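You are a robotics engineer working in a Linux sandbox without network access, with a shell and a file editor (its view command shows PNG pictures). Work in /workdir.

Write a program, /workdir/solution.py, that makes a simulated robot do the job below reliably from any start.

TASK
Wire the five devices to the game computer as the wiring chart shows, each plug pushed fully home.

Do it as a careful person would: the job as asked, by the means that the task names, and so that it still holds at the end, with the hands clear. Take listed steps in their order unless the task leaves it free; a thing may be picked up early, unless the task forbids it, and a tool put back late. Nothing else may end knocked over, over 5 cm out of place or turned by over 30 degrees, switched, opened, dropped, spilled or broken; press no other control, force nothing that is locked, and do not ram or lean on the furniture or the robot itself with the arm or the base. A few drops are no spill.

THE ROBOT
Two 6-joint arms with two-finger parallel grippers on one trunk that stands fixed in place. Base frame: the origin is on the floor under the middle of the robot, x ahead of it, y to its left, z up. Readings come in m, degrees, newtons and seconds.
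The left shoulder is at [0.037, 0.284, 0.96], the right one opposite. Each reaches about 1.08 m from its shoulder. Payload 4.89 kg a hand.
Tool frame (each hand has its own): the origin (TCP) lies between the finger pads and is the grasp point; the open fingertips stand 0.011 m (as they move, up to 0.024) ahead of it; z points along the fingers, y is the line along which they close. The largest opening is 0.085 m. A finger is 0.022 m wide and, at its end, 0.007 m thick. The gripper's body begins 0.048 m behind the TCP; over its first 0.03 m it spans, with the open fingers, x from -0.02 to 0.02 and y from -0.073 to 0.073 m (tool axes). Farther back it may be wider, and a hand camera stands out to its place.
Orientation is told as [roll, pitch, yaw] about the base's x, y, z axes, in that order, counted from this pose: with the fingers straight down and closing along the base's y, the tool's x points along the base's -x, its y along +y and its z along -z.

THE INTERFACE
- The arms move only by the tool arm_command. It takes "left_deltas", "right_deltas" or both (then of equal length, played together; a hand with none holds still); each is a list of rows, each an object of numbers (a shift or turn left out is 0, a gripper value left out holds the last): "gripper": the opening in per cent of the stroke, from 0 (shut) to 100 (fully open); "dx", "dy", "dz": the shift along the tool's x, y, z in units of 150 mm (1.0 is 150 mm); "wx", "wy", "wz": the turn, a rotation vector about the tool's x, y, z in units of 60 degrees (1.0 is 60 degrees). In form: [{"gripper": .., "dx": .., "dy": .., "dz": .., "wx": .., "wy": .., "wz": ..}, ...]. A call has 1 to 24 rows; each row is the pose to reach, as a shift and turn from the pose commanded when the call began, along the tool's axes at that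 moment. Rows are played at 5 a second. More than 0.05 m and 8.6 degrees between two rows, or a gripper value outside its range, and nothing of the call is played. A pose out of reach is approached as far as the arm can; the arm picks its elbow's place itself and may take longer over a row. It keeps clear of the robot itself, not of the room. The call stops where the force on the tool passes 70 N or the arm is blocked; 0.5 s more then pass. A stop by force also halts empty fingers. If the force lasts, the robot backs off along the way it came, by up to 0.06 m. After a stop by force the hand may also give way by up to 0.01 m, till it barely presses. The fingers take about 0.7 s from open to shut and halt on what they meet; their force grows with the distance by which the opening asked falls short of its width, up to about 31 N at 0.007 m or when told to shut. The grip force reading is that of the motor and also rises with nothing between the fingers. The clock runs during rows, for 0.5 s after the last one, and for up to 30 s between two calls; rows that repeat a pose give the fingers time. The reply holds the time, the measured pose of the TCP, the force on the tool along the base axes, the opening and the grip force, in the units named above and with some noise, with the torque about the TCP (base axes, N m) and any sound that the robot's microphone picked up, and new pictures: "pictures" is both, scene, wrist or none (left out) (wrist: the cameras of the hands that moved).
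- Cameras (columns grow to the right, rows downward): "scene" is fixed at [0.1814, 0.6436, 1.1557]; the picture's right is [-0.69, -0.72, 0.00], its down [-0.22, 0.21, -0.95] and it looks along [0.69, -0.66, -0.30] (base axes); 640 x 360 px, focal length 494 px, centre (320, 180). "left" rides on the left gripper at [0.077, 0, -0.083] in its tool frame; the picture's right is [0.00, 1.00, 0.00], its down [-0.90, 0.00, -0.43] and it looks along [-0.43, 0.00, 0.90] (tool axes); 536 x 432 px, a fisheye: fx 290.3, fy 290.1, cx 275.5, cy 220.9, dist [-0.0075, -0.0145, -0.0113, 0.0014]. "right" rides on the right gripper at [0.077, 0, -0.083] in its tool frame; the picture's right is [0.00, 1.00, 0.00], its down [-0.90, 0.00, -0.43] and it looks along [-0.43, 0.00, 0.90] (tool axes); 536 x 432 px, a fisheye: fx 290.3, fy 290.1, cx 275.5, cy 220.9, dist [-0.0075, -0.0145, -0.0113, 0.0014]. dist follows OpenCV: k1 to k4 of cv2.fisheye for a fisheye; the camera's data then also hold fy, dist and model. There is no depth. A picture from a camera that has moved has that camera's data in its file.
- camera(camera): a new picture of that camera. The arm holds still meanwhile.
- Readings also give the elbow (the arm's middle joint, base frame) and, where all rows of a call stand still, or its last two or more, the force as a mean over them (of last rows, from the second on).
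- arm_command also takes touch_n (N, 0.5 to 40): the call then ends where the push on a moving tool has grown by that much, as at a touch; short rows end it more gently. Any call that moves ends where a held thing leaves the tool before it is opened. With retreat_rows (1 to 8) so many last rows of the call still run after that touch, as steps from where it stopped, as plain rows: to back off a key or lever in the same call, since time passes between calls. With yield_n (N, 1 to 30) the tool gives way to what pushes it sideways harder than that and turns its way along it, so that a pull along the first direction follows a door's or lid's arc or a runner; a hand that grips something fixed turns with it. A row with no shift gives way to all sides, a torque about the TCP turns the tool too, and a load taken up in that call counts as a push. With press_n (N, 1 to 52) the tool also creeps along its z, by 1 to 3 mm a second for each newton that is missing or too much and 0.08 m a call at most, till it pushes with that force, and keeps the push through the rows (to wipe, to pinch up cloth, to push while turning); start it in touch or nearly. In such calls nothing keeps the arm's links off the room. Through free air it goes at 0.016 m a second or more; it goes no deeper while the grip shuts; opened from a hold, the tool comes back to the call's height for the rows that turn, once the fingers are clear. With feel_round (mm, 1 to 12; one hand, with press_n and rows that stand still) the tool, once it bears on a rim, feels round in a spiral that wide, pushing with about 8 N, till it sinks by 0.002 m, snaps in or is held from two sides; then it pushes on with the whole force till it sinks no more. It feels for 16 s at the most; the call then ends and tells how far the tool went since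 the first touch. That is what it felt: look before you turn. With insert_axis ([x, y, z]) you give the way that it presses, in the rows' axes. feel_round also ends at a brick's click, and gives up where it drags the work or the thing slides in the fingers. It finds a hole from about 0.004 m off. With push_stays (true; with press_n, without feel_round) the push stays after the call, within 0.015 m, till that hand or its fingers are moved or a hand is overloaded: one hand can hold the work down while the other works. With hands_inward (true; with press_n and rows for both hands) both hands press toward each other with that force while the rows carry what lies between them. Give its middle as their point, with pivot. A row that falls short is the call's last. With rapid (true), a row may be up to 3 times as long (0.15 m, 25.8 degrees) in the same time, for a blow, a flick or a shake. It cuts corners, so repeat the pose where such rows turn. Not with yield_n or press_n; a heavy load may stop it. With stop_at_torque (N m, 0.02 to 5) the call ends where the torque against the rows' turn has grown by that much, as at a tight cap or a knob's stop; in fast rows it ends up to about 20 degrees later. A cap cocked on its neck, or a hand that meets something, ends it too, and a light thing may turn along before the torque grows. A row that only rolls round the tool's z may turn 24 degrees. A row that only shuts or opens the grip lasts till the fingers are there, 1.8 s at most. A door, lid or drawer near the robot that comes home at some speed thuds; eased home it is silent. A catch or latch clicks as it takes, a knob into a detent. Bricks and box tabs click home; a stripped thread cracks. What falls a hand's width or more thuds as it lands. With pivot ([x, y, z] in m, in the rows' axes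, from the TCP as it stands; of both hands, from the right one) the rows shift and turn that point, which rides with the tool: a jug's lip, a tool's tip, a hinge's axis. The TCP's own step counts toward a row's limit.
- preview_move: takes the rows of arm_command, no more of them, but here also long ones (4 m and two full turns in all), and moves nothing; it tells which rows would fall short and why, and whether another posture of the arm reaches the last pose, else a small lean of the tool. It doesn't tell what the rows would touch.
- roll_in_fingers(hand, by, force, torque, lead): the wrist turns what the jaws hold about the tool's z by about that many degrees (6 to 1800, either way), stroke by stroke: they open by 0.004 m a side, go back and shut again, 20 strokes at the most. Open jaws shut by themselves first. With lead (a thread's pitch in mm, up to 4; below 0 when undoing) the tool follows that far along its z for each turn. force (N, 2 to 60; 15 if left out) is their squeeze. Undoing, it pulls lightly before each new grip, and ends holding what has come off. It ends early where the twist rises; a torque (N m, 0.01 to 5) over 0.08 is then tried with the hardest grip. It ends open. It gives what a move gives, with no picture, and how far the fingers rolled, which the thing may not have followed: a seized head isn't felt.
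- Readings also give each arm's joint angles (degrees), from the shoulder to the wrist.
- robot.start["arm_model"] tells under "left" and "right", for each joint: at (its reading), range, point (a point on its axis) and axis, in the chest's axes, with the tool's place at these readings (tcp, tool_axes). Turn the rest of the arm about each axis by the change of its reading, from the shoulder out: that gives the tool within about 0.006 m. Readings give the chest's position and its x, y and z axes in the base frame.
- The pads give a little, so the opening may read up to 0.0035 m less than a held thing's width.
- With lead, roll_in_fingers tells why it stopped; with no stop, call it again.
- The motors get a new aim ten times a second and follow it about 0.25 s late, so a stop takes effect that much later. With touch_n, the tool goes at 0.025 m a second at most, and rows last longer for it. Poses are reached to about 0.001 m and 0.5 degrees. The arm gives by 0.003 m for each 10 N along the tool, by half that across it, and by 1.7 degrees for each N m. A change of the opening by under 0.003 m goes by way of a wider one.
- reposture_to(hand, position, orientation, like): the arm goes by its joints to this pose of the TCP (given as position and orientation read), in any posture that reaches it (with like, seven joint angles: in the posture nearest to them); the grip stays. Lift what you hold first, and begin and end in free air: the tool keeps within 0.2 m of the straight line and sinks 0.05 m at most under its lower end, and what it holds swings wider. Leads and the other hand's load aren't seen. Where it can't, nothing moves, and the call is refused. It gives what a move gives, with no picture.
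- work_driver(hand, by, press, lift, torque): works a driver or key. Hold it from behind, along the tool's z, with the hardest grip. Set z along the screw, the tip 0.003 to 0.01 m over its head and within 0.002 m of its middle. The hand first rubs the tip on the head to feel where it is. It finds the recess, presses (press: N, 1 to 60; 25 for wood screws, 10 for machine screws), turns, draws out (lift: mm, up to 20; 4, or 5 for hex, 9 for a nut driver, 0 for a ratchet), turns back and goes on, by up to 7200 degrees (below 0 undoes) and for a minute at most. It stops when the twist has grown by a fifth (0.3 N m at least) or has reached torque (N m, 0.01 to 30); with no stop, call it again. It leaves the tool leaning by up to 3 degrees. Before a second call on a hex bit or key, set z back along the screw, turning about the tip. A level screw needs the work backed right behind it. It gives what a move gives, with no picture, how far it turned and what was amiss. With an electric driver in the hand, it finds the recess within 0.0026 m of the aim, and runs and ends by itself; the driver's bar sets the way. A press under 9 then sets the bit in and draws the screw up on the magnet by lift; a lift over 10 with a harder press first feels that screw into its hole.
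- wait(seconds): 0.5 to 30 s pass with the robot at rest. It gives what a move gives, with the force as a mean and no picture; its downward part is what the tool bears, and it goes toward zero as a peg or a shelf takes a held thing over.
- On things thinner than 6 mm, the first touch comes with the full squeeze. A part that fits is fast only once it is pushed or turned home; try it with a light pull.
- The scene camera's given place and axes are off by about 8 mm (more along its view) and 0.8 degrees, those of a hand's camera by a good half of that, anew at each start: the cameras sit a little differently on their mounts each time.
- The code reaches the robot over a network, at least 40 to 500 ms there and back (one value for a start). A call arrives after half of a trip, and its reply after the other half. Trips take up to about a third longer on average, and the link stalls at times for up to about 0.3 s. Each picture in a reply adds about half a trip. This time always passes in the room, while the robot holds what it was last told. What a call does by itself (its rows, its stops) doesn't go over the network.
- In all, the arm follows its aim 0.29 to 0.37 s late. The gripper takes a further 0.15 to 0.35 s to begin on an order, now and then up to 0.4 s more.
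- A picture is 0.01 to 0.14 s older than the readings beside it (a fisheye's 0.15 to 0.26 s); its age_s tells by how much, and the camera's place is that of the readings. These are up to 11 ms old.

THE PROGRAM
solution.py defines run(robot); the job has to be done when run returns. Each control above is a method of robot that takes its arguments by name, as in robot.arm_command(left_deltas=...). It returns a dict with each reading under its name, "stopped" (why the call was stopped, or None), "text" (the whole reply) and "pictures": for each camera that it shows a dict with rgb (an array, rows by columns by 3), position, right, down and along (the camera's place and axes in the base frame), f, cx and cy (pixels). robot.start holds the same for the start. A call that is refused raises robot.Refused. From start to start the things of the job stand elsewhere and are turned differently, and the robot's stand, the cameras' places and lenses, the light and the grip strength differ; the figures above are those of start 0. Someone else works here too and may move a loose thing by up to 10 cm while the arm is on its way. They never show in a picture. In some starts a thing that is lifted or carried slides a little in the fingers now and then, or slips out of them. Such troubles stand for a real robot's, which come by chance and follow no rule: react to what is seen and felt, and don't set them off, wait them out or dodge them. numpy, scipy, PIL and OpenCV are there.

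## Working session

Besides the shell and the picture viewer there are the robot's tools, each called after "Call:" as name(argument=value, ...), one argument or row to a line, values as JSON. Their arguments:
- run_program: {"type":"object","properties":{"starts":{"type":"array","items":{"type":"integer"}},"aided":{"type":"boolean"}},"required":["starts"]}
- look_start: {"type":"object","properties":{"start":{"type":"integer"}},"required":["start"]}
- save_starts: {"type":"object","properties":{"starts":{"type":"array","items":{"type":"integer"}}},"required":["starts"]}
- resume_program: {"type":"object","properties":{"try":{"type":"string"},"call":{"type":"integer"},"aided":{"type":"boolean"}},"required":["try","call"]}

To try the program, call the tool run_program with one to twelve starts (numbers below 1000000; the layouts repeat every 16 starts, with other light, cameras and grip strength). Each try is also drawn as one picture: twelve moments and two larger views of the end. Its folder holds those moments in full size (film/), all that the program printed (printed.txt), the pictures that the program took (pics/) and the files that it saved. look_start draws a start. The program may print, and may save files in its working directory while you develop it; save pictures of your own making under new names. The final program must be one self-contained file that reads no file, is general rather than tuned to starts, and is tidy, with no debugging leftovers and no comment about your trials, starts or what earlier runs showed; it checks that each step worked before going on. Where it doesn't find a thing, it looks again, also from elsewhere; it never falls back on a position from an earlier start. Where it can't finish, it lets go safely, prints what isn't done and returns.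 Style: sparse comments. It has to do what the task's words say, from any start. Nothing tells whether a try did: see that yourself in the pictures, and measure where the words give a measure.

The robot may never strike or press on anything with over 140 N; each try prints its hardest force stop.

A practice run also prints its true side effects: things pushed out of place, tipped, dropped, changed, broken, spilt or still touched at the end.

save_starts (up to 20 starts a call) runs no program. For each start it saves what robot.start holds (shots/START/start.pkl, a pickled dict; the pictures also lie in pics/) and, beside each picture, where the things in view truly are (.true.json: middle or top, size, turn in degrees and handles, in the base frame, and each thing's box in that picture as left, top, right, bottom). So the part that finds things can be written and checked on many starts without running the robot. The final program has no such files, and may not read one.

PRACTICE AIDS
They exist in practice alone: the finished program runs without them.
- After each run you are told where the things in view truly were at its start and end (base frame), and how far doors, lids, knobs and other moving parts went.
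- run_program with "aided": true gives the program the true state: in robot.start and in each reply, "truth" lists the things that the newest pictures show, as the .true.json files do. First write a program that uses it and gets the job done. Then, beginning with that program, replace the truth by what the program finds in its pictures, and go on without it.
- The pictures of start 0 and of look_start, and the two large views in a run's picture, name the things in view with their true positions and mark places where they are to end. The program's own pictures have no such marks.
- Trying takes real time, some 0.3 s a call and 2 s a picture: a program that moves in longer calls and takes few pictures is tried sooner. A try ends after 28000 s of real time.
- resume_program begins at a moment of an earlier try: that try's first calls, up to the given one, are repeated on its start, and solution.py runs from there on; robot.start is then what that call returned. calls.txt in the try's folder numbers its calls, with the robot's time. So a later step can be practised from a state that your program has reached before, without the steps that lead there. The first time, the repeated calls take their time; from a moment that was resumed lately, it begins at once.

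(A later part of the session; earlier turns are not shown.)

```bash
cd /workdir && cat src/e_plan.py
```

```text
SOCKET_HEIGHT = 36.5 * MM
FINGER_END = 24 * MM
FINGER_HALF = 11 * MM
FINGERTIP = np.array([0.0, 0.0, FINGER_END])
CORD_LENGTH = 0.35
CORD_RADIUS = 2 * MM
SAFE_HEIGHT = 0.19
# Width and height in mm of the case round each socket.
CASES = {("green", "device"): (70, 116), ("red", "device"): (50, 118), ("yellow", "device"): (100, 102),
         ("purple", "device"): (116, 136), ("blue", "device"): (118, 106), ("yellow", "computer"): (250, 76)}


@functools.lru_cache(maxsize=None)
def gripper_outline(opening_mm):
    half = opening_mm / 2
    knuckle = 64 + half / 4.5
    profile = np.array([(11, half + 7, 0), (11, half + 13, 6), (11, half + 13, 38), (14, half + 31, 47),
                        (17, knuckle, 90), (17, knuckle, 102), (20, 43, 108)])
    side = np.vstack([np.linspace(a, b, 4)[:3] for a, b in zip(profile, profile[1:])] + [[(11, half, 0), (20, 20, 72)]])
    points = [side * (sx, sy, 1) for sx in (-1, 1) for sy in (-1, 1)]
    points += [ring(h, 39, 12)[:, [1, 2, 0]] for h in (125, 150, 185)]
    points += [list(itertools.product((-56, -38, 62, 82, 100), (-18, 0, 18), (108, 125, 145)))]
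    return np.vstack(points) * (MM, MM, -MM) + FINGERTIP


def gripper_points(opening):
    """Points on the hand's outside, in tool axes."""
    return gripper_outline(round(opening / MM))


def arm_strain(hand, pose):
    """How far the arm is stretched or its wrist wound at this pose; over 1 is out of reach."""
    side = SIDES[hand]
    wrist = pose.place - 0.242 * pose.axes[:, 2] - (0.06, 0.42 * side, 0.96)
    span = np.hypot(*wrist[:2])
    if span < 0.3:
        return 2.0
    across = heading(np.arctan2(wrist[1], wrist[0]) + side * np.arcsin(0.134 / span) + np.pi / 2)
    back = unit(np.cross(across, pose.axes[:, 2]))
    stretch = np.linalg.norm(wrist + side * 0.134 * across + 0.1 * back)
    yaw = np.arctan2(-pose.axes[1, 0], -pose.axes[0, 0])
    wound = max(abs(yaw), abs(yaw - np.arctan2(-back[1], -back[0])))
    return max(stretch / 0.805, wound / np.radians(165))


class Bench:
    """The table and the row of cases, as the sockets place them, and the plugs seated so far."""

    def __init__(self, sockets):
        self.sockets = sockets.places
        self.yaw = sockets.yaw
        self.inward = heading(self.yaw)
        self.axes = np.array([-self.inward, heading(self.yaw + np.pi / 2), UP]).T
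        self.table = np.mean([p[2] for p in self.sockets.values()]) - SOCKET_HEIGHT
        self.origin = np.r_[self.sockets["yellow", "computer"][:2], self.table]
        self.left = {name: self.local(place)[1] for name, place in self.sockets.items()}
        self.cases = [((-0.2, self.left[name] - width * MM / 2, -0.1), (0.0, self.left[name] + width * MM / 2, height * MM))
                      for name, (width, height) in CASES.items()]
        self.seated = set()

    def local(self, points):
        """Distance before the sockets' face, to the left along it, and above the table."""
        return (points - self.origin) @ self.axes

    def spot(self, before, left, above):
        return self.origin + self.axes @ (before, left, above)

    def clearance(self, points):
        """The least distance of these points from the cases, the seated plugs and the chart behind."""
        halves = {name: KINDS[name[0]].width * MM / 2 for name in self.seated}
        boxes = np.array(self.cases + [((0.0, self.left[name] - half, -0.1), (0.042, self.left[name] + half, 0.044))
                                       for name, half in halves.items()])
        local = self.local(points)
        local = local[local[:, 0] < local[:, 0].min() + 0.1, None]
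        out = np.maximum(boxes[:, 0] - local, local - boxes[:, 1])
        distance = np.linalg.norm(np.maximum(out, 0.0), axis=-1) + np.minimum(out.max(axis=-1), 0.0)
        return min(distance.min(), local[..., 0].min() + 0.14)

    def in_the_open(self, points, margin=0.0):
        """Which points lie before the row of cases or beside its ends."""
        before, left, _ = self.local(points).T
        ends = np.array(self.cases)[..., 1]
        return (before > margin) | ((before > -0.13) & ((left < ends.min() - margin) | (left > ends.max() + margin)))

    def home(self, name, out=0.0):
        """The plug as it sits in this socket."""
        middle = self.sockets[name] - self.inward * (KINDS[name[0]].body / 2 * MM + out)
        return Plug(name[0], middle, turn(UP * self.yaw))

    def before_socket(self, held, name, gap, pitch=0.0):
        """The tool pose that sets the held plug in line with the socket, its tip this far off."""
        axes = turn(UP * self.yaw) @ turn([0.0, pitch, 0.0]) @ held.axes.T
        return Pose(self.sockets[name] - self.inward * gap - axes @ held.tip, axes)

    def can_insert(self, hand, held, name):
        if held.axes[0, 0] > -0.5 or held.axes[1, 1] < 0.9:
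            return False
        # The wrist gives toward the case as it pushes.
        pose = self.before_socket(held, name, -held.kind.tip * MM, np.radians(5))
        clear = self.clearance(pose.to_base(gripper_points(held.kind.width * MM + 10 * MM)))
        return clear > 2 * MM and arm_strain(hand, pose) < 1.0

    def open_sockets(self, colour):
        return sorted((name for name in self.sockets if name[0] == colour and name not in self.seated), key=self.left.get)

    def tether(self, colour):
        """Where the cord leaves this lead's seated plug, or None."""
        names = [name for name in self.seated if name[0] == colour]
        return self.sockets[names[0]] - self.inward * 0.05 if names else None

    def loose_plugs(self, view, colour):
        homes = [view.onto_plane(view.project(self.home(name).middle), self.spot(0, 0, 6 * MM), UP)
                 for name in self.seated if name[0] == colour]
        plugs = [read_plug(view, colour, blob, self.table) for blob in plug_blobs(view, colour, self.table)
                 if np.linalg.norm(blob - view.frame()[0]) < 0.5 and self.in_the_open(blob)
                 and all(np.linalg.norm(blob - home) > 0.018 for home in homes)]
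        return [plug for plug in plugs if plug.score > 0.5]

    def standing_out(self, view, name):
        """How far the plug in this socket is from fully home; infinite if the socket is empty."""
        votes = np.where(view.mask(name[0]), 1.0, view.foreign(name[0]) - 1.0)
        plate = self.home(name, -KINDS[name[0]].body / 2 * MM)
        votes[plate.covers(view, block(0.0, 0.0, *(PLATE + 3 * MM), False))] = 0.0
        outs = np.arange(-2, plate.kind.tip + 5, 0.5) * MM
        shapes = [self.home(name, out).covers(view, plate.body_points(0.5 * MM), plate.boot_points()) for out in outs]
        best = np.argmax([votes[shape].sum() for shape in shapes])
        return outs[best] if votes[shapes[best]].sum() > 0.3 * abs(votes[shapes[best]]).sum() else np.inf

    def lead_points(self, view, mask):
        """The mask's pixels as points on the table, thinned to one for each 5 mm."""
        pixels = np.argwhere(mask)[:, ::-1]
        pixels = pixels[view.rays(pixels)[:, 2] < -0.5]
        points = view.onto_plane(pixels, self.spot(0, 0, CORD_RADIUS), UP)
        points = points[self.in_the_open(points, 8 * MM)]
        _, cell, count = np.unique(np.round(points[:, :2] / (5 * MM)) @ (1e4, 1), return_inverse=True, return_counts=True)
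        sums = np.stack([np.bincount(cell, column, len(count)) for column in points.T], axis=1)
        return (sums / count[:, None])[count > 1]


def along_cord(points, start):
    """How far each point of a cord is from start along the cord, across short hidden stretches."""
    nodes = np.vstack([start, points])[:, :2]
    gaps = np.linalg.norm(nodes[:, None] - nodes, axis=-1) + 1e-6
    return dijkstra(np.where(gaps < 0.06, gaps * np.maximum(gaps / 0.02, 1.0), 0.0), indices=0)[1:]


def cord_end(bench, views, colour, other_end):
    """A stand-in for a plug that is hidden or off the table: where its cord is last seen, and the view."""
    points, view = max(((bench.lead_points(view, view.mask(colour)), view) for view in views), key=lambda p: len(p[0]))
    if len(points) < 15:
        return None
    start = np.median(points, axis=0) if other_end is None else other_end
    way = np.nan_to_num(along_cord(points, points[np.argmin(np.linalg.norm(points - start, axis=1))]), posinf=0.0)
    end, near_end = points[np.argmax(way)], points[np.argmin(abs(way - way.max() + 0.03))]
    return lying_plug(colour, end, np.arctan2(*(end - near_end)[1::-1]), 0.0, bench.table), view


def own_pixels(view, plug):
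    """The pixels that the plug itself fills, less those of other leads that lie across it."""
    own = plug.covers(view, plug.body_points(), plug.tip_points(), plug.boot_points()).astype(np.uint8)
    return cv2.dilate(own, np.ones((5, 5), np.uint8)) > view.foreign(plug.colour)


def mess_image(view, ignore):
    """How much each pixel is in the way: another lead fully, something grey a little."""
    mess = np.select([view.labels == BARE, view.labels == OTHER], [0.0, 0.15], 1.0)
    return np.where(ignore, 0.0, mess).astype(np.float32)


def mess_over(view, mess, start, yaw, along, across):
    """The mean mess on a grid that lies on the table from start along the heading yaw."""
    grid = np.stack(np.meshgrid(along, across, np.array([3, 12]) * MM), axis=-1).reshape(1, -1, 3)
    pixels = view.project(start + grid @ np.array([heading(yaw), heading(yaw + np.pi / 2), UP]))
    return np.where(view.shows(pixels), view.sample(pixels, mess), 0.1).mean()


@dataclass
class Grasp:
    hand: str
    pose: Pose
    opening: float
    cost: float
    fit_to_insert: bool = False


def fingertip_pose(heel, yaw, lean):
    """The pose that puts the fingertips' rear edge over heel, and their lowest edge at its height."""
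    axes = leaning(yaw, lean)
    return Pose(heel + UP * max(0.0, -2 * FINGER_HALF * np.sin(lean)) - axes @ (FINGER_HALF, 0.0, FINGER_END), axes)


def finger_mess(view, mess, heel, yaw, opening):
    """The cost of what would come between the fingers, or under them."""
    along = np.linspace(-1, 23, 9) * MM
    beside = opening / 2 + np.array([1, 3, 5, 7, 9]) * MM
    between_pads = mess_over(view, mess, heel, yaw, along, np.linspace(-0.5, 0.5, 13) * opening)
    return 120 * max(0.0, between_pads - 0.005) + 25 * mess_over(view, mess, heel, yaw, along, np.r_[beside, -beside])


def room_cost(bench, pose, opening):
    """The cost of coming down this near the cases; infinite where the hand has no room."""
    clear = bench.clearance(pose.to_base(gripper_points(opening)))
    return max(0.0, 1 - clear / (10 * MM)) if clear > 4 * MM else np.inf


def easiest_hand(pose, hands):
    """(cost, hand) of the arm that reaches pose best; the cost is infinite if none does."""
    strain, hand = min(((max(arm_strain(h, pose), arm_strain(h, pose.shifted(UP * 0.12))), h) for h in hands),
                       default=(np.inf, None))
    return 10 * max(0.0, strain - 0.95) if strain < 1.0 else np.inf, hand


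def squared(held):
    """The plug, in tool axes, as the closing pads will centre and square it, taken as lying flat."""
    forward = unit(held.axes[:, 0] * (1, 0, 1))
    across = np.array([0.0, -np.sign(forward[0]), 0.0])
    return replace(held, middle=held.middle * (1, 0, 1), axes=np.array([forward, across, np.cross(forward, across)]).T)


def plug_grasp(bench, view, plug, name, hands=HANDS):
    """The best way to take a plug by its sides: if it can be, one that serves to plug it in at name."""
    best, mess = None, mess_image(view, own_pixels(view, plug))
    width = np.ptp(plug.body_points() @ plug.axes.T @ heading(plug.yaw + np.pi / 2))
    floor = max(bench.table, plug.middle[2] - rest_height(plug) - 1.5 * MM) + 0.3 * MM
    middle = np.r_[plug.middle[:2], floor]
    nose = 30 * mess_over(view, mess, middle, plug.yaw, np.linspace(8, 22, 6) * MM, np.linspace(-0.5, 0.5, 5) * width)

    def awkwardness(flip, skew, lean, gap, back):
        return nose + 1.5 * bool(flip) + abs(skew) / 20 + abs(lean - 13) / 20 + (13 - gap) / 12 + abs(back - 15) / 10

    options = itertools.product((0, 180), (0, -12, 12, -24, 24), (13, 19, 25, 32, 4, -12), (13, 7), (15, 19, 9))
    for cost, flip, skew, lean, gap, back in sorted((awkwardness(*option), *option) for option in options):
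        if best is not None and cost >= best.cost:
            break
        yaw, skew = wrap(plug.yaw + np.radians(flip + skew)), np.radians(abs(skew))
        heel = middle - heading(yaw) * back * MM
        pose = fingertip_pose(heel, yaw, np.radians(lean))
        opening = width / np.cos(skew) + (gap + 2 * max(back - 2, 11) * np.tan(skew)) * MM
        cost += room_cost(bench, pose, opening)
        if cost < np.inf:
            cost += finger_mess(view, mess, heel, yaw, opening)
        if cost >= (np.inf if best is None else best.cost):
            continue
        held = squared(plug.seen_from(pose))
        reach, hand = easiest_hand(pose, [h for h in hands if name is not None and bench.can_insert(h, held, name)])
        fit = reach < np.inf
        if not fit:
            reach, hand = easiest_hand(pose, hands)
            reach += 0.0 if name is None else 4.0
        if cost + reach < (np.inf if best is None else best.cost):
            best = Grasp(hand, pose, opening, cost + reach, fit)
    return best


def cord_grasp(bench, view, plug, failed, hands=HANDS):
    """The best place to take a plug's cord near it; failed lists places where that went wrong."""
    cord = bench.lead_points(view, view.mask(plug.colour))
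    if not len(cord):
        return None
    gaps = np.linalg.norm(cord - plug.middle, axis=1)
    ways = gaps.min() + along_cord(cord, cord[np.argmin(gaps)])
    mess = mess_image(view, cv2.dilate(view.mask(plug.colour), np.ones((3, 3), np.uint8)) > 0)
    best, opening, last = None, 0.02, 0.03
    for way, point in zip(np.sort(ways), cord[np.argsort(ways)]):
        near = cord[np.linalg.norm(cord - point, axis=1) < 0.013]
        if not last + 0.008 < way < 0.28 or len(near) < 4:
            continue
        spread, directions = np.linalg.eigh(np.cov(near[:, :2].T))
        if spread[0] > (2.2 * MM) ** 2 or spread[1] < (4.5 * MM) ** 2:
            continue
        last, point = way, near.mean(axis=0) - UP * (CORD_RADIUS - 0.3 * MM)
        base = 12 * way + 60 * max(0.0, bench.local(point)[0] - 0.19)
        base += sum(2.0 for place in failed if np.linalg.norm((place - point)[:2]) < 0.025)
        for lean, skew, flip in itertools.product((3, 15, 28), (0, -20, 20), (0, 180)):
            yaw = wrap(np.arctan2(*directions[::-1, 1]) + np.radians(flip + skew))
            cost = base + abs(skew) / 25 + lean / 30 + abs(yaw) / 6
            heel = point - heading(yaw) * (10 if lean < 10 else 3) * MM
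            if best is None or cost < best.cost:
                pose = fingertip_pose(heel, yaw, np.radians(lean))
                reach, hand = easiest_hand(pose, hands)
                cost += reach + room_cost(bench, pose, opening) + finger_mess(view, mess, heel, yaw, opening)
                if cost < (np.inf if best is None else best.cost):
                    best = Grasp(hand, pose, opening, cost)
    return best


def cover_cost(bench, plug, name, others):
    """How badly the lead's cord would lie over the other loose plugs, once plug is in this socket."""
    before, left = bench.local(plug.middle)[0], bench.left[name]
    side = np.sign(bench.left[name[0], "device" if name[1] == "computer" else "computer"] - left)
    corners = np.array([(0.02, left), (0.075, left + 0.015 * side), (max(before, 0.09), left + 0.12 * side)])
    line = np.vstack([np.linspace(a, b, 12) for a, b in zip(corners, corners[1:])])
    gaps = [np.linalg.norm(line - bench.local(other.middle)[:2], axis=1).min() for other in others]
    return 8 * np.clip(1 - np.array(gaps) / 0.055, 0.0, 1.0).sum()


def spot_cost(bench, obstacles, middles, headings):
    """How ill each of these places suits a plug that is to be picked up from there."""
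    crowding = np.clip((0.045 - obstacles.query(middles[:, :2])[0]) / 0.035, 0.0, 1.0)
    before, facing = bench.local(middles)[:, 0], headings @ bench.inward
    needed = 0.075 - 0.035 * np.maximum(facing, 0.0)
    return (8 * crowding ** 2 + 150 * np.maximum(needed - before, 0.0) + 40 * np.maximum(before - 0.15, 0.0)
            + 3 * np.maximum(-facing, 0.0))


def towed(start, trailer, length, goals):
    """Where a thing on a cord of this length ends when its other end goes from start to each goal."""
    trailers = np.tile(trailer, (len(goals), 1))
    for share in np.linspace(0, 1, 30):
        leads = start + (goals - start) * share
        trailers = leads + unit(trailers - leads) * np.minimum(np.linalg.norm(trailers - leads, axis=1), length)[:, None]
    return trailers


def crosses(points, start, goals):
    """Which of the straight ways from start to each goal pass over one of these points."""
    ways = np.linspace(start, goals, 24)[..., :2]
    return (cKDTree(points[:, :2]).query(ways, distance_upper_bound=8 * MM)[0] < np.inf).any(axis=0)


def set_down(bench, views, hand, pose, held, stuck):
    """(cost, pose) of the best place to put down what is held at pose: a plug, the stuck plug's lead, or both."""
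    colour, start = (held or stuck).colour, pose.to_base(FINGERTIP)
    obstacles = cKDTree(np.vstack(
        [bench.lead_points(view, view.foreign(colour)) for view in views] + [bench.origin]
        + [bench.sockets[name] - bench.inward * out for name in bench.seated for out in (0.02, 0.04, 0.06)])[:, :2])
    shifts = np.array(list(itertools.product(np.arange(-0.3, 0.121, 0.01), np.arange(-0.21, 0.211, 0.01), [0.0])))
    goals, cord = start + shifts, CORD_LENGTH
    cost = 8 * np.linalg.norm(shifts, axis=1) + 60 * np.maximum(bench.local(goals)[:, 0] - 0.16, 0.0)
    if held is not None:
        cost += spot_cost(bench, obstacles, goals, pose.axes @ held.axes[:, 0])
    else:
        cost += obstacles.query(goals[:, :2])[0] < 0.025
    if stuck is not None:
        length = 1.04 * np.linalg.norm(stuck.middle - start)
        ends = towed(start, stuck.middle, length, goals)
        # On a short piece of cord the plug rides along more than it trails.
        ends += np.clip(1.2 - length / 0.08, 0.0, 1.0) * (stuck.middle + shifts - ends)
        cost += spot_cost(bench, obstacles, ends, unit(ends - goals))
        cost += 20 * (np.linalg.norm(ends - stuck.middle, axis=1) < 0.03)
        cord -= length + 0.02
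    for other in {name[0] for name in bench.seated} - {colour}:
        cost += 4 * crosses(np.vstack([bench.lead_points(view, view.mask(other)) for view in views]), start, goals)
    fixed = bench.tether(colour)
    if fixed is not None:
        cost += 100 * (np.linalg.norm(goals - fixed, axis=1) > max(0.9 * cord, np.linalg.norm(start - fixed)))
    for k in np.argsort(cost):
        goal = pose.shifted(shifts[k])
        if arm_strain(hand, goal) < 0.98 and bench.clearance(goal.to_base(gripper_points(0.035))) > 8 * MM:
            return cost[k], goal
    return np.inf, pose


def way_across(bench, start, goal, points):
    """The shortest way from start to goal on which these points of the tool keep off the cases."""
    def room(poses):
        return min(bench.clearance(pose.to_base(points)) for pose in poses)

    needed = min(12 * MM, room([start, goal]) - 1 * MM)
    line = [start] + between(start, goal, 4)
    ways = [[goal]] + [[Pose(line[along].place - bench.inward * out, line[turned].axes), goal]
                       for out in (0.02, 0.04, 0.07, 0.1, 0.14, 0.2) for along in (2, 1, 0) for turned in (2, 0, 4)]
    for way in ways:
        if room([p for a, b in zip([start] + way, way) for p in between(a, b, 16)]) >= needed:
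            return way
    high = bench.table + SAFE_HEIGHT
    return [pose.shifted(UP * (high - pose.place[2])) for pose in (start, goal)] + [goal]
```

```bash
cd /workdir && cat src/f_job.py
```

```text
HOVER = 0.07
TOW_HEIGHT = 0.03
STAND_OFF = 0.03
AJAR = 0.035
CAUGHT = 7 * MM
# How far a seated plug may seem to stand out before it is pushed home, by what last happened to it.
LEEWAY = {"doubtful": -np.inf, "clicked": 1 * MM, "pushed": 2.5 * MM}
MOST_STEPS = 60
MOST_CHECKS = 6


def find_sockets(rig):
    """Finds the sockets, then looks at them from several sides to true up the hand cameras."""
    sockets, views = Sockets(rig.mounts), []
    for ahead, height, lean in ((0.70, 0.96, 20), (0.63, 1.0, 25), (0.74, 1.02, 10)):
        for middle in (0.155, -0.145):
            poses = {hand: Pose(np.array([ahead, middle + 0.175 * side, height]), leaning(0.0, np.radians(lean)))
                     for hand, side in SIDES.items()}
            views += rig.follow({hand: rig.route(hand, [poses[hand]]) for hand in HANDS}, look=True).values()
        if sockets.identify(views):
            break
    else:
        raise Mishap("the ten sockets were not all found")
    middle = sockets.places["yellow", "computer"]
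    for yaw, lean in np.radians([(45, 15), (0, 45), (-45, 15), (0, 0)]):
        poses = {hand: Pose.looking_at(middle + (-0.03, 0.05 + 0.17 * side, 0.0), 0.27, leaning(yaw, lean))
                 for hand, side in SIDES.items()}
        for view in rig.follow({hand: rig.route(hand, [poses[hand]]) for hand in HANDS}, look=True).values():
            sockets.note(view, 10 * MM)
        sockets.adjust()
    log('mounts', [mm(m) for m in rig.mounts.values()], 'yc', mm(sockets.places['yellow', 'computer']), 'yaw', dg(sockets.yaw), len(sockets.sightings), 'rms', np.sqrt(np.mean([(v.project(sockets.places[n]) - u) ** 2 for v, n, u in sockets.sightings])))  #D
    return sockets


@dataclass
class Step:
    """One thing to do: take plug to socket, or take it or its cord to tow the stuck plug free."""
    cost: float
    grasp: Grasp
    plug: Plug
    socket: tuple = None
    stuck: Plug = None
    by_cord: bool = False


def distinct(sightings):
    """One sighting for each plug, the surest first."""
    kept = []
    for plug, view in sorted(sightings, key=lambda s: np.linalg.norm(s[0].middle - s[1].frame()[0]) / 2 - s[0].score):
        if all(np.linalg.norm(plug.middle - other.middle) > 0.025 for other, _ in kept):
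            kept.append((plug, view))
    return kept


class Job:
    def __init__(self, rig, sockets):
        self.rig, self.bench = rig, Bench(sockets)
        self.views = []
        self.held = None
        self.history, self.unchecked = {}, set()
        self.failures = {True: [], False: []}
        self.detours = dict.fromkeys(COLOURS, 0)

    def note_seated(self, names, event):
        self.history.update(dict.fromkeys(names, event))
        self.unchecked.update(names)
        self.bench.seated.update(names)

    # Looking and choosing

    def risen(self, pose):
        return pose.shifted(UP * max(0.0, self.bench.table + SAFE_HEIGHT - pose.place[2]))

    def look_over(self, before, apart):
        rig, axes = self.rig, leaning(self.bench.yaw, np.radians(5))
        goals = {hand: Pose(self.bench.spot(before, apart * side, 0.3) - axes @ CAMERA_PLACE, axes)
                 for hand, side in SIDES.items()}
        paths = {hand: rig.route(hand, [self.risen(rig.aim[hand]), goals[hand]]) for hand in HANDS}
        return list(rig.follow(paths, AJAR, look=True).values())

    def survey(self):
        """The loose plugs of each colour, each with the view that shows it best."""
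        bench, self.views = self.bench, []
        wanted = {colour: len(bench.open_sockets(colour)) for colour in COLOURS if bench.open_sockets(colour)}
        seen = {colour: [] for colour in wanted}
        for before, apart in ((0.22, 0.22), (0.13, 0.38), (0.3, 0.15)):
            views = self.look_over(before, apart)
            self.views += views
            for colour in wanted:
                seen[colour] += [(plug, view) for view in views for plug in bench.loose_plugs(view, colour)]
            loose = {colour: distinct(seen[colour])[:count] for colour, count in wanted.items()}
            if all(sum(plug.score > 0.6 for plug, _ in loose[colour]) == count for colour, count in wanted.items()):
                break
        for colour, found in loose.items():
            if len(found) < wanted[colour]:
                end = cord_end(bench, self.views, colour, found[0][0].middle if found else bench.tether(colour))
                found += [] if end is None else [end]
        log('loose', {c: [(mm(bench.local(p.middle)[:2]), dg(p.yaw), round(float(p.score), 2), 'side' * int(abs(p.axes[2, 2]) < .7)) for p, _ in f] for c, f in loose.items()})  #D
        return loose

    def doubt(self, plug):
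        """What counts against a grasp on this plug: a poor sighting, and failures where it lies."""
        misses = sum(np.linalg.norm((plug.middle - place)[:2]) < 0.025 for place in self.failures[False])
        return 10 * max(0.0, 0.75 - plug.score) + 3 * misses

    def best_step(self, plug, view, name, mate):
        """The best way to get on with one loose plug; mate is its lead's other loose plug, with its view."""
        bench, detour = self.bench, 4 + 1.5 * self.detours[plug.colour]

        def moving(grasp, taken, stuck):
            held = taken and squared(taken.seen_from(grasp.pose))
            return grasp.cost + detour + set_down(bench, self.views, grasp.hand, grasp.pose, held, stuck)[0]

        steps = []
        if plug.score and (grasp := plug_grasp(bench, view, plug, name)):
            cost = grasp.cost if grasp.fit_to_insert else moving(grasp, plug, None) - 4
            steps.append(Step(cost + self.doubt(plug), grasp, plug, name))
        if not steps or steps[0].cost > detour:
            if grasp := cord_grasp(bench, view, plug, self.failures[True]):
                steps.append(Step(moving(grasp, None, plug), grasp, plug, stuck=plug, by_cord=True))
            if mate and mate[0].score and (grasp := plug_grasp(bench, mate[1], mate[0], None)):
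                steps.append(Step(moving(grasp, mate[0], plug) + 3 + self.doubt(mate[0]), grasp, mate[0], stuck=plug))
        for s in steps: log('  option %.1f' % s.cost, '%.1f' % s.grasp.cost, name, mm(bench.local(s.grasp.pose.place)[:2]), dg(s.grasp.pose.angles()), s.grasp.hand, 'fit' * int(s.grasp.fit_to_insert), 'cord' * s.by_cord, 'tow' * (s.stuck is not None))  #D
        return min((step for step in steps if step.cost < np.inf), key=lambda step: step.cost, default=None)

    def next_step(self):
        """The computer's plugs go before the devices'; of each, first those that later cords would bury."""
        bench, loose, tasks = self.bench, [], []
        for colour, found in self.survey().items():
            names = bench.open_sockets(colour)
            for (plug, view), mate in zip(found, found[::-1] if len(found) == 2 else [None]):
                rival = bench.local(mate[0].middle)[1] if mate else np.mean([bench.left[name] for name in names])
                tasks.append((plug, view, names[-1] if bench.local(plug.middle)[1] > rival else names[0], mate))
                loose.append(plug)
        best, best_rank = None, np.inf
        for plug, view, name, mate in sorted(tasks, key=lambda task: task[2][1]):
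            before = bench.local(plug.middle)[0]
            rank = 24 * (name[1] == "device") + 1.5 * self.detours[plug.colour] + 4 * max(before, 0.0)
            urgency = 14 * (before < 0.06)
            step = self.best_step(plug, view, name, mate) if rank - urgency < best_rank else None
            if step is None:
                continue
            others = [other for other in loose if other.colour != plug.colour]
            rank += step.cost + (cover_cost(bench, plug, name, others) if step.grasp.fit_to_insert else -urgency)
            if rank < best_rank:
                best, best_rank = step, rank
        return best

    # Moving

    def reach_over(self, hand, goal, opening):
        """Parks the other hand and comes down to goal from above; returns the view from there."""
        rig, idle = self.rig, HANDS[hand == "left"]
        parked = Pose(self.bench.spot(0.28, 0.45 * SIDES[idle], 0.3), leaning(self.bench.yaw, 0.0))
        rig.follow({hand: rig.route(hand, [self.risen(rig.aim[hand]), self.risen(goal)]),
                    idle: rig.route(idle, [self.risen(rig.aim[idle]), parked])}, opening)
        return rig.go(hand, goal, look=True)

    def hover(self, step):
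        """Goes over the grasp and plans it anew from there, as the lead may have been moved."""
        rig, bench, hand = self.rig, self.bench, step.grasp.hand
        view = self.reach_over(hand, step.grasp.pose.shifted(UP * HOVER), max(step.grasp.opening, 0.03))
        for _ in range(4):
            near = [plug for plug in bench.loose_plugs(view, step.plug.colour)
                    if np.linalg.norm(plug.middle - step.plug.middle) < 0.12 and (plug.score > 0.6 or not step.by_cord)]
            if not near and not step.by_cord:
                raise Mishap("the plug is not where it was seen")
            plug = max(near or [step.plug], key=lambda p: p.score - 3 * np.linalg.norm(p.middle - step.plug.middle))
            if step.by_cord:
                grasp = cord_grasp(bench, view, plug, self.failures[True], [hand])
            else:
                plug = fit_plug([view], plug, lying_prior(bench.table, plug, 2.0), (3, 2, 2))
                draw(view, plug, 'hover')  #D
                grasp = plug_grasp(bench, view, plug, step.socket, [hand])
            if grasp is None:
                raise Mishap("there is no room for the hand")
            log('hover', mm(bench.local(plug.middle)), dg(plug.yaw), 'pitch', dg(plug.axes[2, 0]), '%.2f' % plug.score, 'side' * int(abs(plug.axes[2, 2]) < .7), 'grasp %.1f' % grasp.cost, mm(bench.local(grasp.pose.place)), dg(grasp.pose.angles()), mm(grasp.opening), grasp.fit_to_insert)  #D
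            step = replace(step, grasp=grasp, plug=plug, stuck=plug if step.by_cord else step.stuck)
            over = grasp.pose.shifted(UP * HOVER)
            if np.linalg.norm(over.place - rig.aim[hand].place) < 0.03:
                return step
            view = rig.go(hand, *way_across(bench, rig.aim[hand], over, gripper_points(0.045)), look=True)
        raise Mishap("the lead does not stay put")

    def close_on(self, grasp):
        """Comes down on the grasp and shuts; returns the tool's pose before the fingers touched."""
        rig, hand = self.rig, grasp.hand
        way = way_across(self.bench, rig.aim[hand], grasp.pose.shifted(UP * HOVER), gripper_points(grasp.opening))
        rig.go(hand, *way, grasp.pose.shifted(UP * 0.02), opening=grasp.opening, step=0.02)
        if rig.lower(hand, grasp.pose) > 4.5 * MM:
            raise Mishap("a finger came down on something")
        pose = rig.pose(hand)
        rig.grip(hand, 0.0)
        return pose

    def take_cord(self, step):
        self.close_on(step.grasp)
        if not 1.2 * MM < self.rig.width(step.grasp.hand) < 7 * MM:
            raise Mishap("the fingers did not close on one cord")

    def take_plug(self, step):
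        """Takes the plug and notes how it sits in the fingers; one that lies on its side is laid flat instead."""
        rig, hand, kind = self.rig, step.grasp.hand, step.plug.kind
        expected = squared(step.plug.seen_from(self.close_on(step.grasp)))
        width = rig.width(hand) / MM
        if not kind.round and abs(width - kind.height) < min(1.5, abs(width - kind.width)):
            self.tip_over(hand, step.plug)
            raise Mishap("the plug lay on its side")
        if abs(width - kind.width) > 2.5:
            raise Mishap("the fingers did not close on the plug alone")
        view = rig.look(hand)
        self.held = expected
        self.read_held(hand, view, (3.0, 0.7, 0.7), (1.0, 2.0, 1.0), 1.5)
        log('corded %.2f' % likeness(view, self.held.carried_by(rig.pose(hand)))[1])  #D
        if likeness(view, self.held.carried_by(rig.pose(hand)))[1] < -0.15:
            self.held = self.held.reversed()

    def read_held(self, hand, view, shift_mm, turn_degrees, fringe):
        """Updates the held plug's pose in the fingers, as far as the picture shows it."""
        if self.rig.width(hand) < (self.held.kind.width - 2.5) * MM:
            raise Mishap("the plug has slipped out of the fingers")
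        pose = self.rig.pose(hand)
        expected = self.held.carried_by(pose)
        plug = fit_plug([view], expected, near_prior(expected, shift_mm, turn_degrees, fringe), (12, 7, 5, 3, 2, 2))
        draw(view, plug, 'held')  #D
        log('held', mm(plug.seen_from(pose).middle), 'moved', mm((plug.middle - expected.middle) @ expected.axes), dg(rotvec(plug.axes @ expected.axes.T) @ expected.axes), 'fringe %.2f score %.2f' % (plug.fringe, plug.score))  #D
        if plug.score > 0.35:
            self.held = plug.seen_from(pose)

    def tip_over(self, hand, plug):
        """Takes a plug that lies on its side by its top, and tilts it till it falls flat."""
        rig, bench, lift = self.rig, self.bench, UP * (plug.kind.height / 2 + 1) * MM
        rig.grip(hand, rig.width(hand) + 6 * MM)
        rig.go(hand, rig.aim[hand].shifted(UP * (plug.kind.width - 7) * MM))
        rig.grip(hand, 0.0)
        now, foot = rig.aim[hand], np.r_[plug.middle[:2], bench.table]
        tilts = [turn(heading(plug.yaw) * np.radians(angle)) for angle in (55, -55)]
        pose = max((Pose(foot + lift + tilt @ (now.place - foot), tilt @ now.axes) for tilt in tilts),
                   key=lambda pose: min(bench.clearance(pose.to_base(gripper_points(AJAR))), 1 - arm_strain(hand, pose)))
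        rig.go(hand, now.shifted(lift), pose)
        rig.grip(hand, rig.width(hand) + 5 * MM)
        rig.go(hand, pose.shifted(-0.03 * pose.axes[:, 2]), step=0.01)

    def carry(self, hand, goal, height, look=False):
        """Lifts what is held, takes it over the table at this height and brings it to goal from above."""
        rig, bench = self.rig, self.bench
        level = bench.table + FINGER_END + height
        start, end = (pose.shifted(UP * max(0.0, level - pose.place[2])) for pose in (rig.aim[hand], goal))
        points = np.vstack([gripper_points(rig.width(hand))] + ([self.held.tip] if self.held else []))
        return rig.go(hand, start, *way_across(bench, start, end, points), goal, look=look, step=0.02)

    def release(self, hand, way_back=None):
        rig = self.rig
        rig.grip(hand, min(rig.width(hand) + 10 * MM, 0.045))
        self.held = None
        if way_back:
            self.carry(hand, way_back, TOW_HEIGHT)
        clear = rig.aim[hand].shifted(UP * 0.04 - self.bench.inward * 0.015)
        rig.follow({hand: rig.route(hand, [clear], 0.014) + between(clear, self.risen(clear), 4)})

    def put_down(self, hand, stuck):
        """Lays what is held on a free part of the table; a plug is turned toward the cases if that helps."""
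        rig, bench, now = self.rig, self.bench, self.rig.aim[hand]
        points = np.vstack([gripper_points(0.02)] + ([self.held.place(self.held.body_points())] if self.held else []))
        low = now.place + UP * (bench.table + 1 * MM - now.to_base(points)[:, 2].min())
        off = wrap(self.held.carried_by(now).yaw - bench.yaw) if self.held else 0.0
        places = [(abs(swing), *set_down(bench, self.views, hand, Pose(low, turn(UP * swing) @ now.axes), self.held, stuck))
                  for swing in {0.0, -off / 3, -off * 2 / 3}]
        _, cost, goal = min(places, key=lambda place: place[0] / 2 + place[1])
        log('put down %.1f' % cost, mm(bench.local(goal.place)), dg(goal.angles()))  #D
        self.note_seated(bench.seated, "doubtful")
        self.carry(hand, goal.shifted(UP * 0.02), TOW_HEIGHT)
        rig.lower(hand, goal)
        # Going back the same way sheds any other cord that the fingers have dragged along.
        self.release(hand, way_back=Pose(low + UP * TOW_HEIGHT, now.axes))

    def plug_in(self, hand, name):
        """Brings the held plug to its socket and pushes it in until it clicks."""
        rig, bench = self.rig, self.bench

        def depth():
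            log('tip', mm(bench.local(rig.pose(hand).to_base(self.held.tip)) - bench.local(bench.sockets[name])))  #D
            return (rig.pose(hand).to_base(self.held.tip) - bench.sockets[name]) @ bench.inward

        view = self.carry(hand, bench.before_socket(self.held, name, STAND_OFF), 0.06, look=True)
        for spiral in (3, 5, 8):
            self.read_held(hand, view, (3.0, 0.5, 1.5), (1.0, 5.0, 1.5), 0.2)
            if not bench.can_insert(hand, self.held, name):
                raise Mishap("the plug has turned in the fingers")
            rig.go(hand, bench.before_socket(self.held, name, 4 * MM), step=0.007)
            depth()  #D
            clicked = rig.press(hand, bench.inward, 20, feel_round=spiral)
            clicked = clicked or (depth() > 2.5 * MM and rig.press(hand, bench.inward, 28))
            log('clicked', clicked, mm(depth()))  #D
            if clicked:
                self.note_seated([name], "clicked")
                return self.release(hand)
            # A plug that binds part-way in straightens once it is let go.
            if depth() > CAUGHT:
                self.note_seated([name], "doubtful")
                self.release(hand)
                return self.mend()
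            back = rig.aim[hand].shifted(-bench.inward * (max(depth(), 0.0) + 8 * MM))
            view = rig.go(hand, back, bench.before_socket(self.held, name, STAND_OFF), step=0.007, look=True)
        raise Mishap("the plug did not click in")

    def push_home(self, name, out):
        """Pushes a seated plug from behind, with the fingers shut on its boot."""
        rig, bench = self.rig, self.bench
        axes = leaning(bench.yaw, np.radians(15))
        rear = bench.sockets[name] - bench.inward * (KINDS[name[0]].body * MM + max(out, 0.0) + 5 * MM)
        pose = Pose(rear - axes @ (-FINGER_HALF, 0.0, FINGER_END - 7 * MM), axes)
        hand = min(HANDS, key=lambda hand: arm_strain(hand, pose))
        log('PUSH HOME', name, mm(out))  #D
        self.reach_over(hand, pose.shifted(UP * HOVER), 0.026)
        try:
            self.close_on(Grasp(hand, pose, 0.026, 0.0))
            rig.press(hand, bench.inward, 35)
            self.note_seated([name], "pushed")
        except Mishap as mishap:
            print(f"{name[0]} plug in the {name[1]}: {mishap}")
        self.release(hand)

    def let_go(self, hand, stuck=None):
        """Frees the hand after a mishap, without letting anything fall."""
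        rig = self.rig
        lifted = rig.pose(hand).place[2] > self.bench.table + FINGER_END + 0.015
        if lifted and (self.held or stuck) and rig.shut[hand] and rig.width(hand) > 1.2 * MM:
            try:
                return self.put_down(hand, stuck)
            except Mishap as mishap:
                print("putting down:", mishap)
        self.release(hand)

    # The job

    def do(self, step):
        hand = step.grasp.hand
        log('STEP', step.plug.colour, step.socket, hand, 'cord' * step.by_cord)  #D
        try:
            step = self.hover(step)
            (self.take_cord if step.by_cord else self.take_plug)(step)
            if step.socket and self.bench.can_insert(hand, self.held, step.socket):
                return self.plug_in(hand, step.socket)
            self.detours[step.plug.colour] += 1
            self.put_down(hand, step.stuck)
        except Mishap as mishap:
            print(f"{step.plug.colour} lead: {mishap}")
            log('MISHAP', mishap)  #D
            self.failures[step.by_cord].append(step.grasp.pose.to_base(FINGERTIP))
            self.let_go(hand, step.stuck)

    def inspect(self):
        """How far each seated plug is seen to stand out; infinite where its socket looks empty."""
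        bench, outs = self.bench, dict.fromkeys(self.bench.seated, np.inf)
        for before, apart in ((0.1, 0.17), (0.12, 0.3)):
            views = self.look_over(before, apart)
            for name in outs:
                view = min(views, key=lambda view: np.linalg.norm(view.frame()[0] - bench.sockets[name]))
                outs[name] = min(outs[name], bench.standing_out(view, name))
            log('inspect', {n[0][0] + n[1][0]: mm(o) for n, o in outs.items()})  #D
            if all(out <= LEEWAY["clicked"] for out in outs.values()):
                break
        return outs

    def mend(self):
        """Reopens empty sockets, and pushes home each plug that stands out or is in doubt."""
        rig, bench = self.rig, self.bench
        if rig.popped:
            self.note_seated(bench.seated, "doubtful")
            rig.popped = False
        outs = self.inspect()
        bench.seated = {name for name, out in outs.items() if out < np.inf}
        self.unchecked = {name for name in bench.seated if outs[name] > LEEWAY[self.history[name]]}
        for name in sorted(self.unchecked, key=bench.left.get):
            self.push_home(name, outs[name])

    def undone(self):
        return (set(self.bench.sockets) - self.bench.seated) | self.unchecked

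    def wire(self):
        """Works till every plug is seen to be home, or nothing more can be done."""
        checks = 0
        for _ in range(MOST_STEPS):
            try:
                if self.rig.popped:
                    self.mend()
                if len(self.bench.seated) < len(self.bench.sockets) and (step := self.next_step()):
                    self.do(step)
                    continue
                checks += 1
                self.mend()
                if not self.undone() or checks >= MOST_CHECKS:
                    return
            except Mishap as mishap:
                print(mishap)
                log('MISHAP outer', mishap)  #D


def run(robot):
    rig = Rig(robot)
    try:
        job = Job(rig, find_sockets(rig))
    except Mishap as mishap:
        print("Not done, nothing is wired:", mishap)
        return
    job.wire()
    for colour, end in sorted(job.undone()):
        print(f"Not done: the {colour} plug is not known to be home in the {end}.")
    if not job.undone():
        print("All ten plugs are home.")
```

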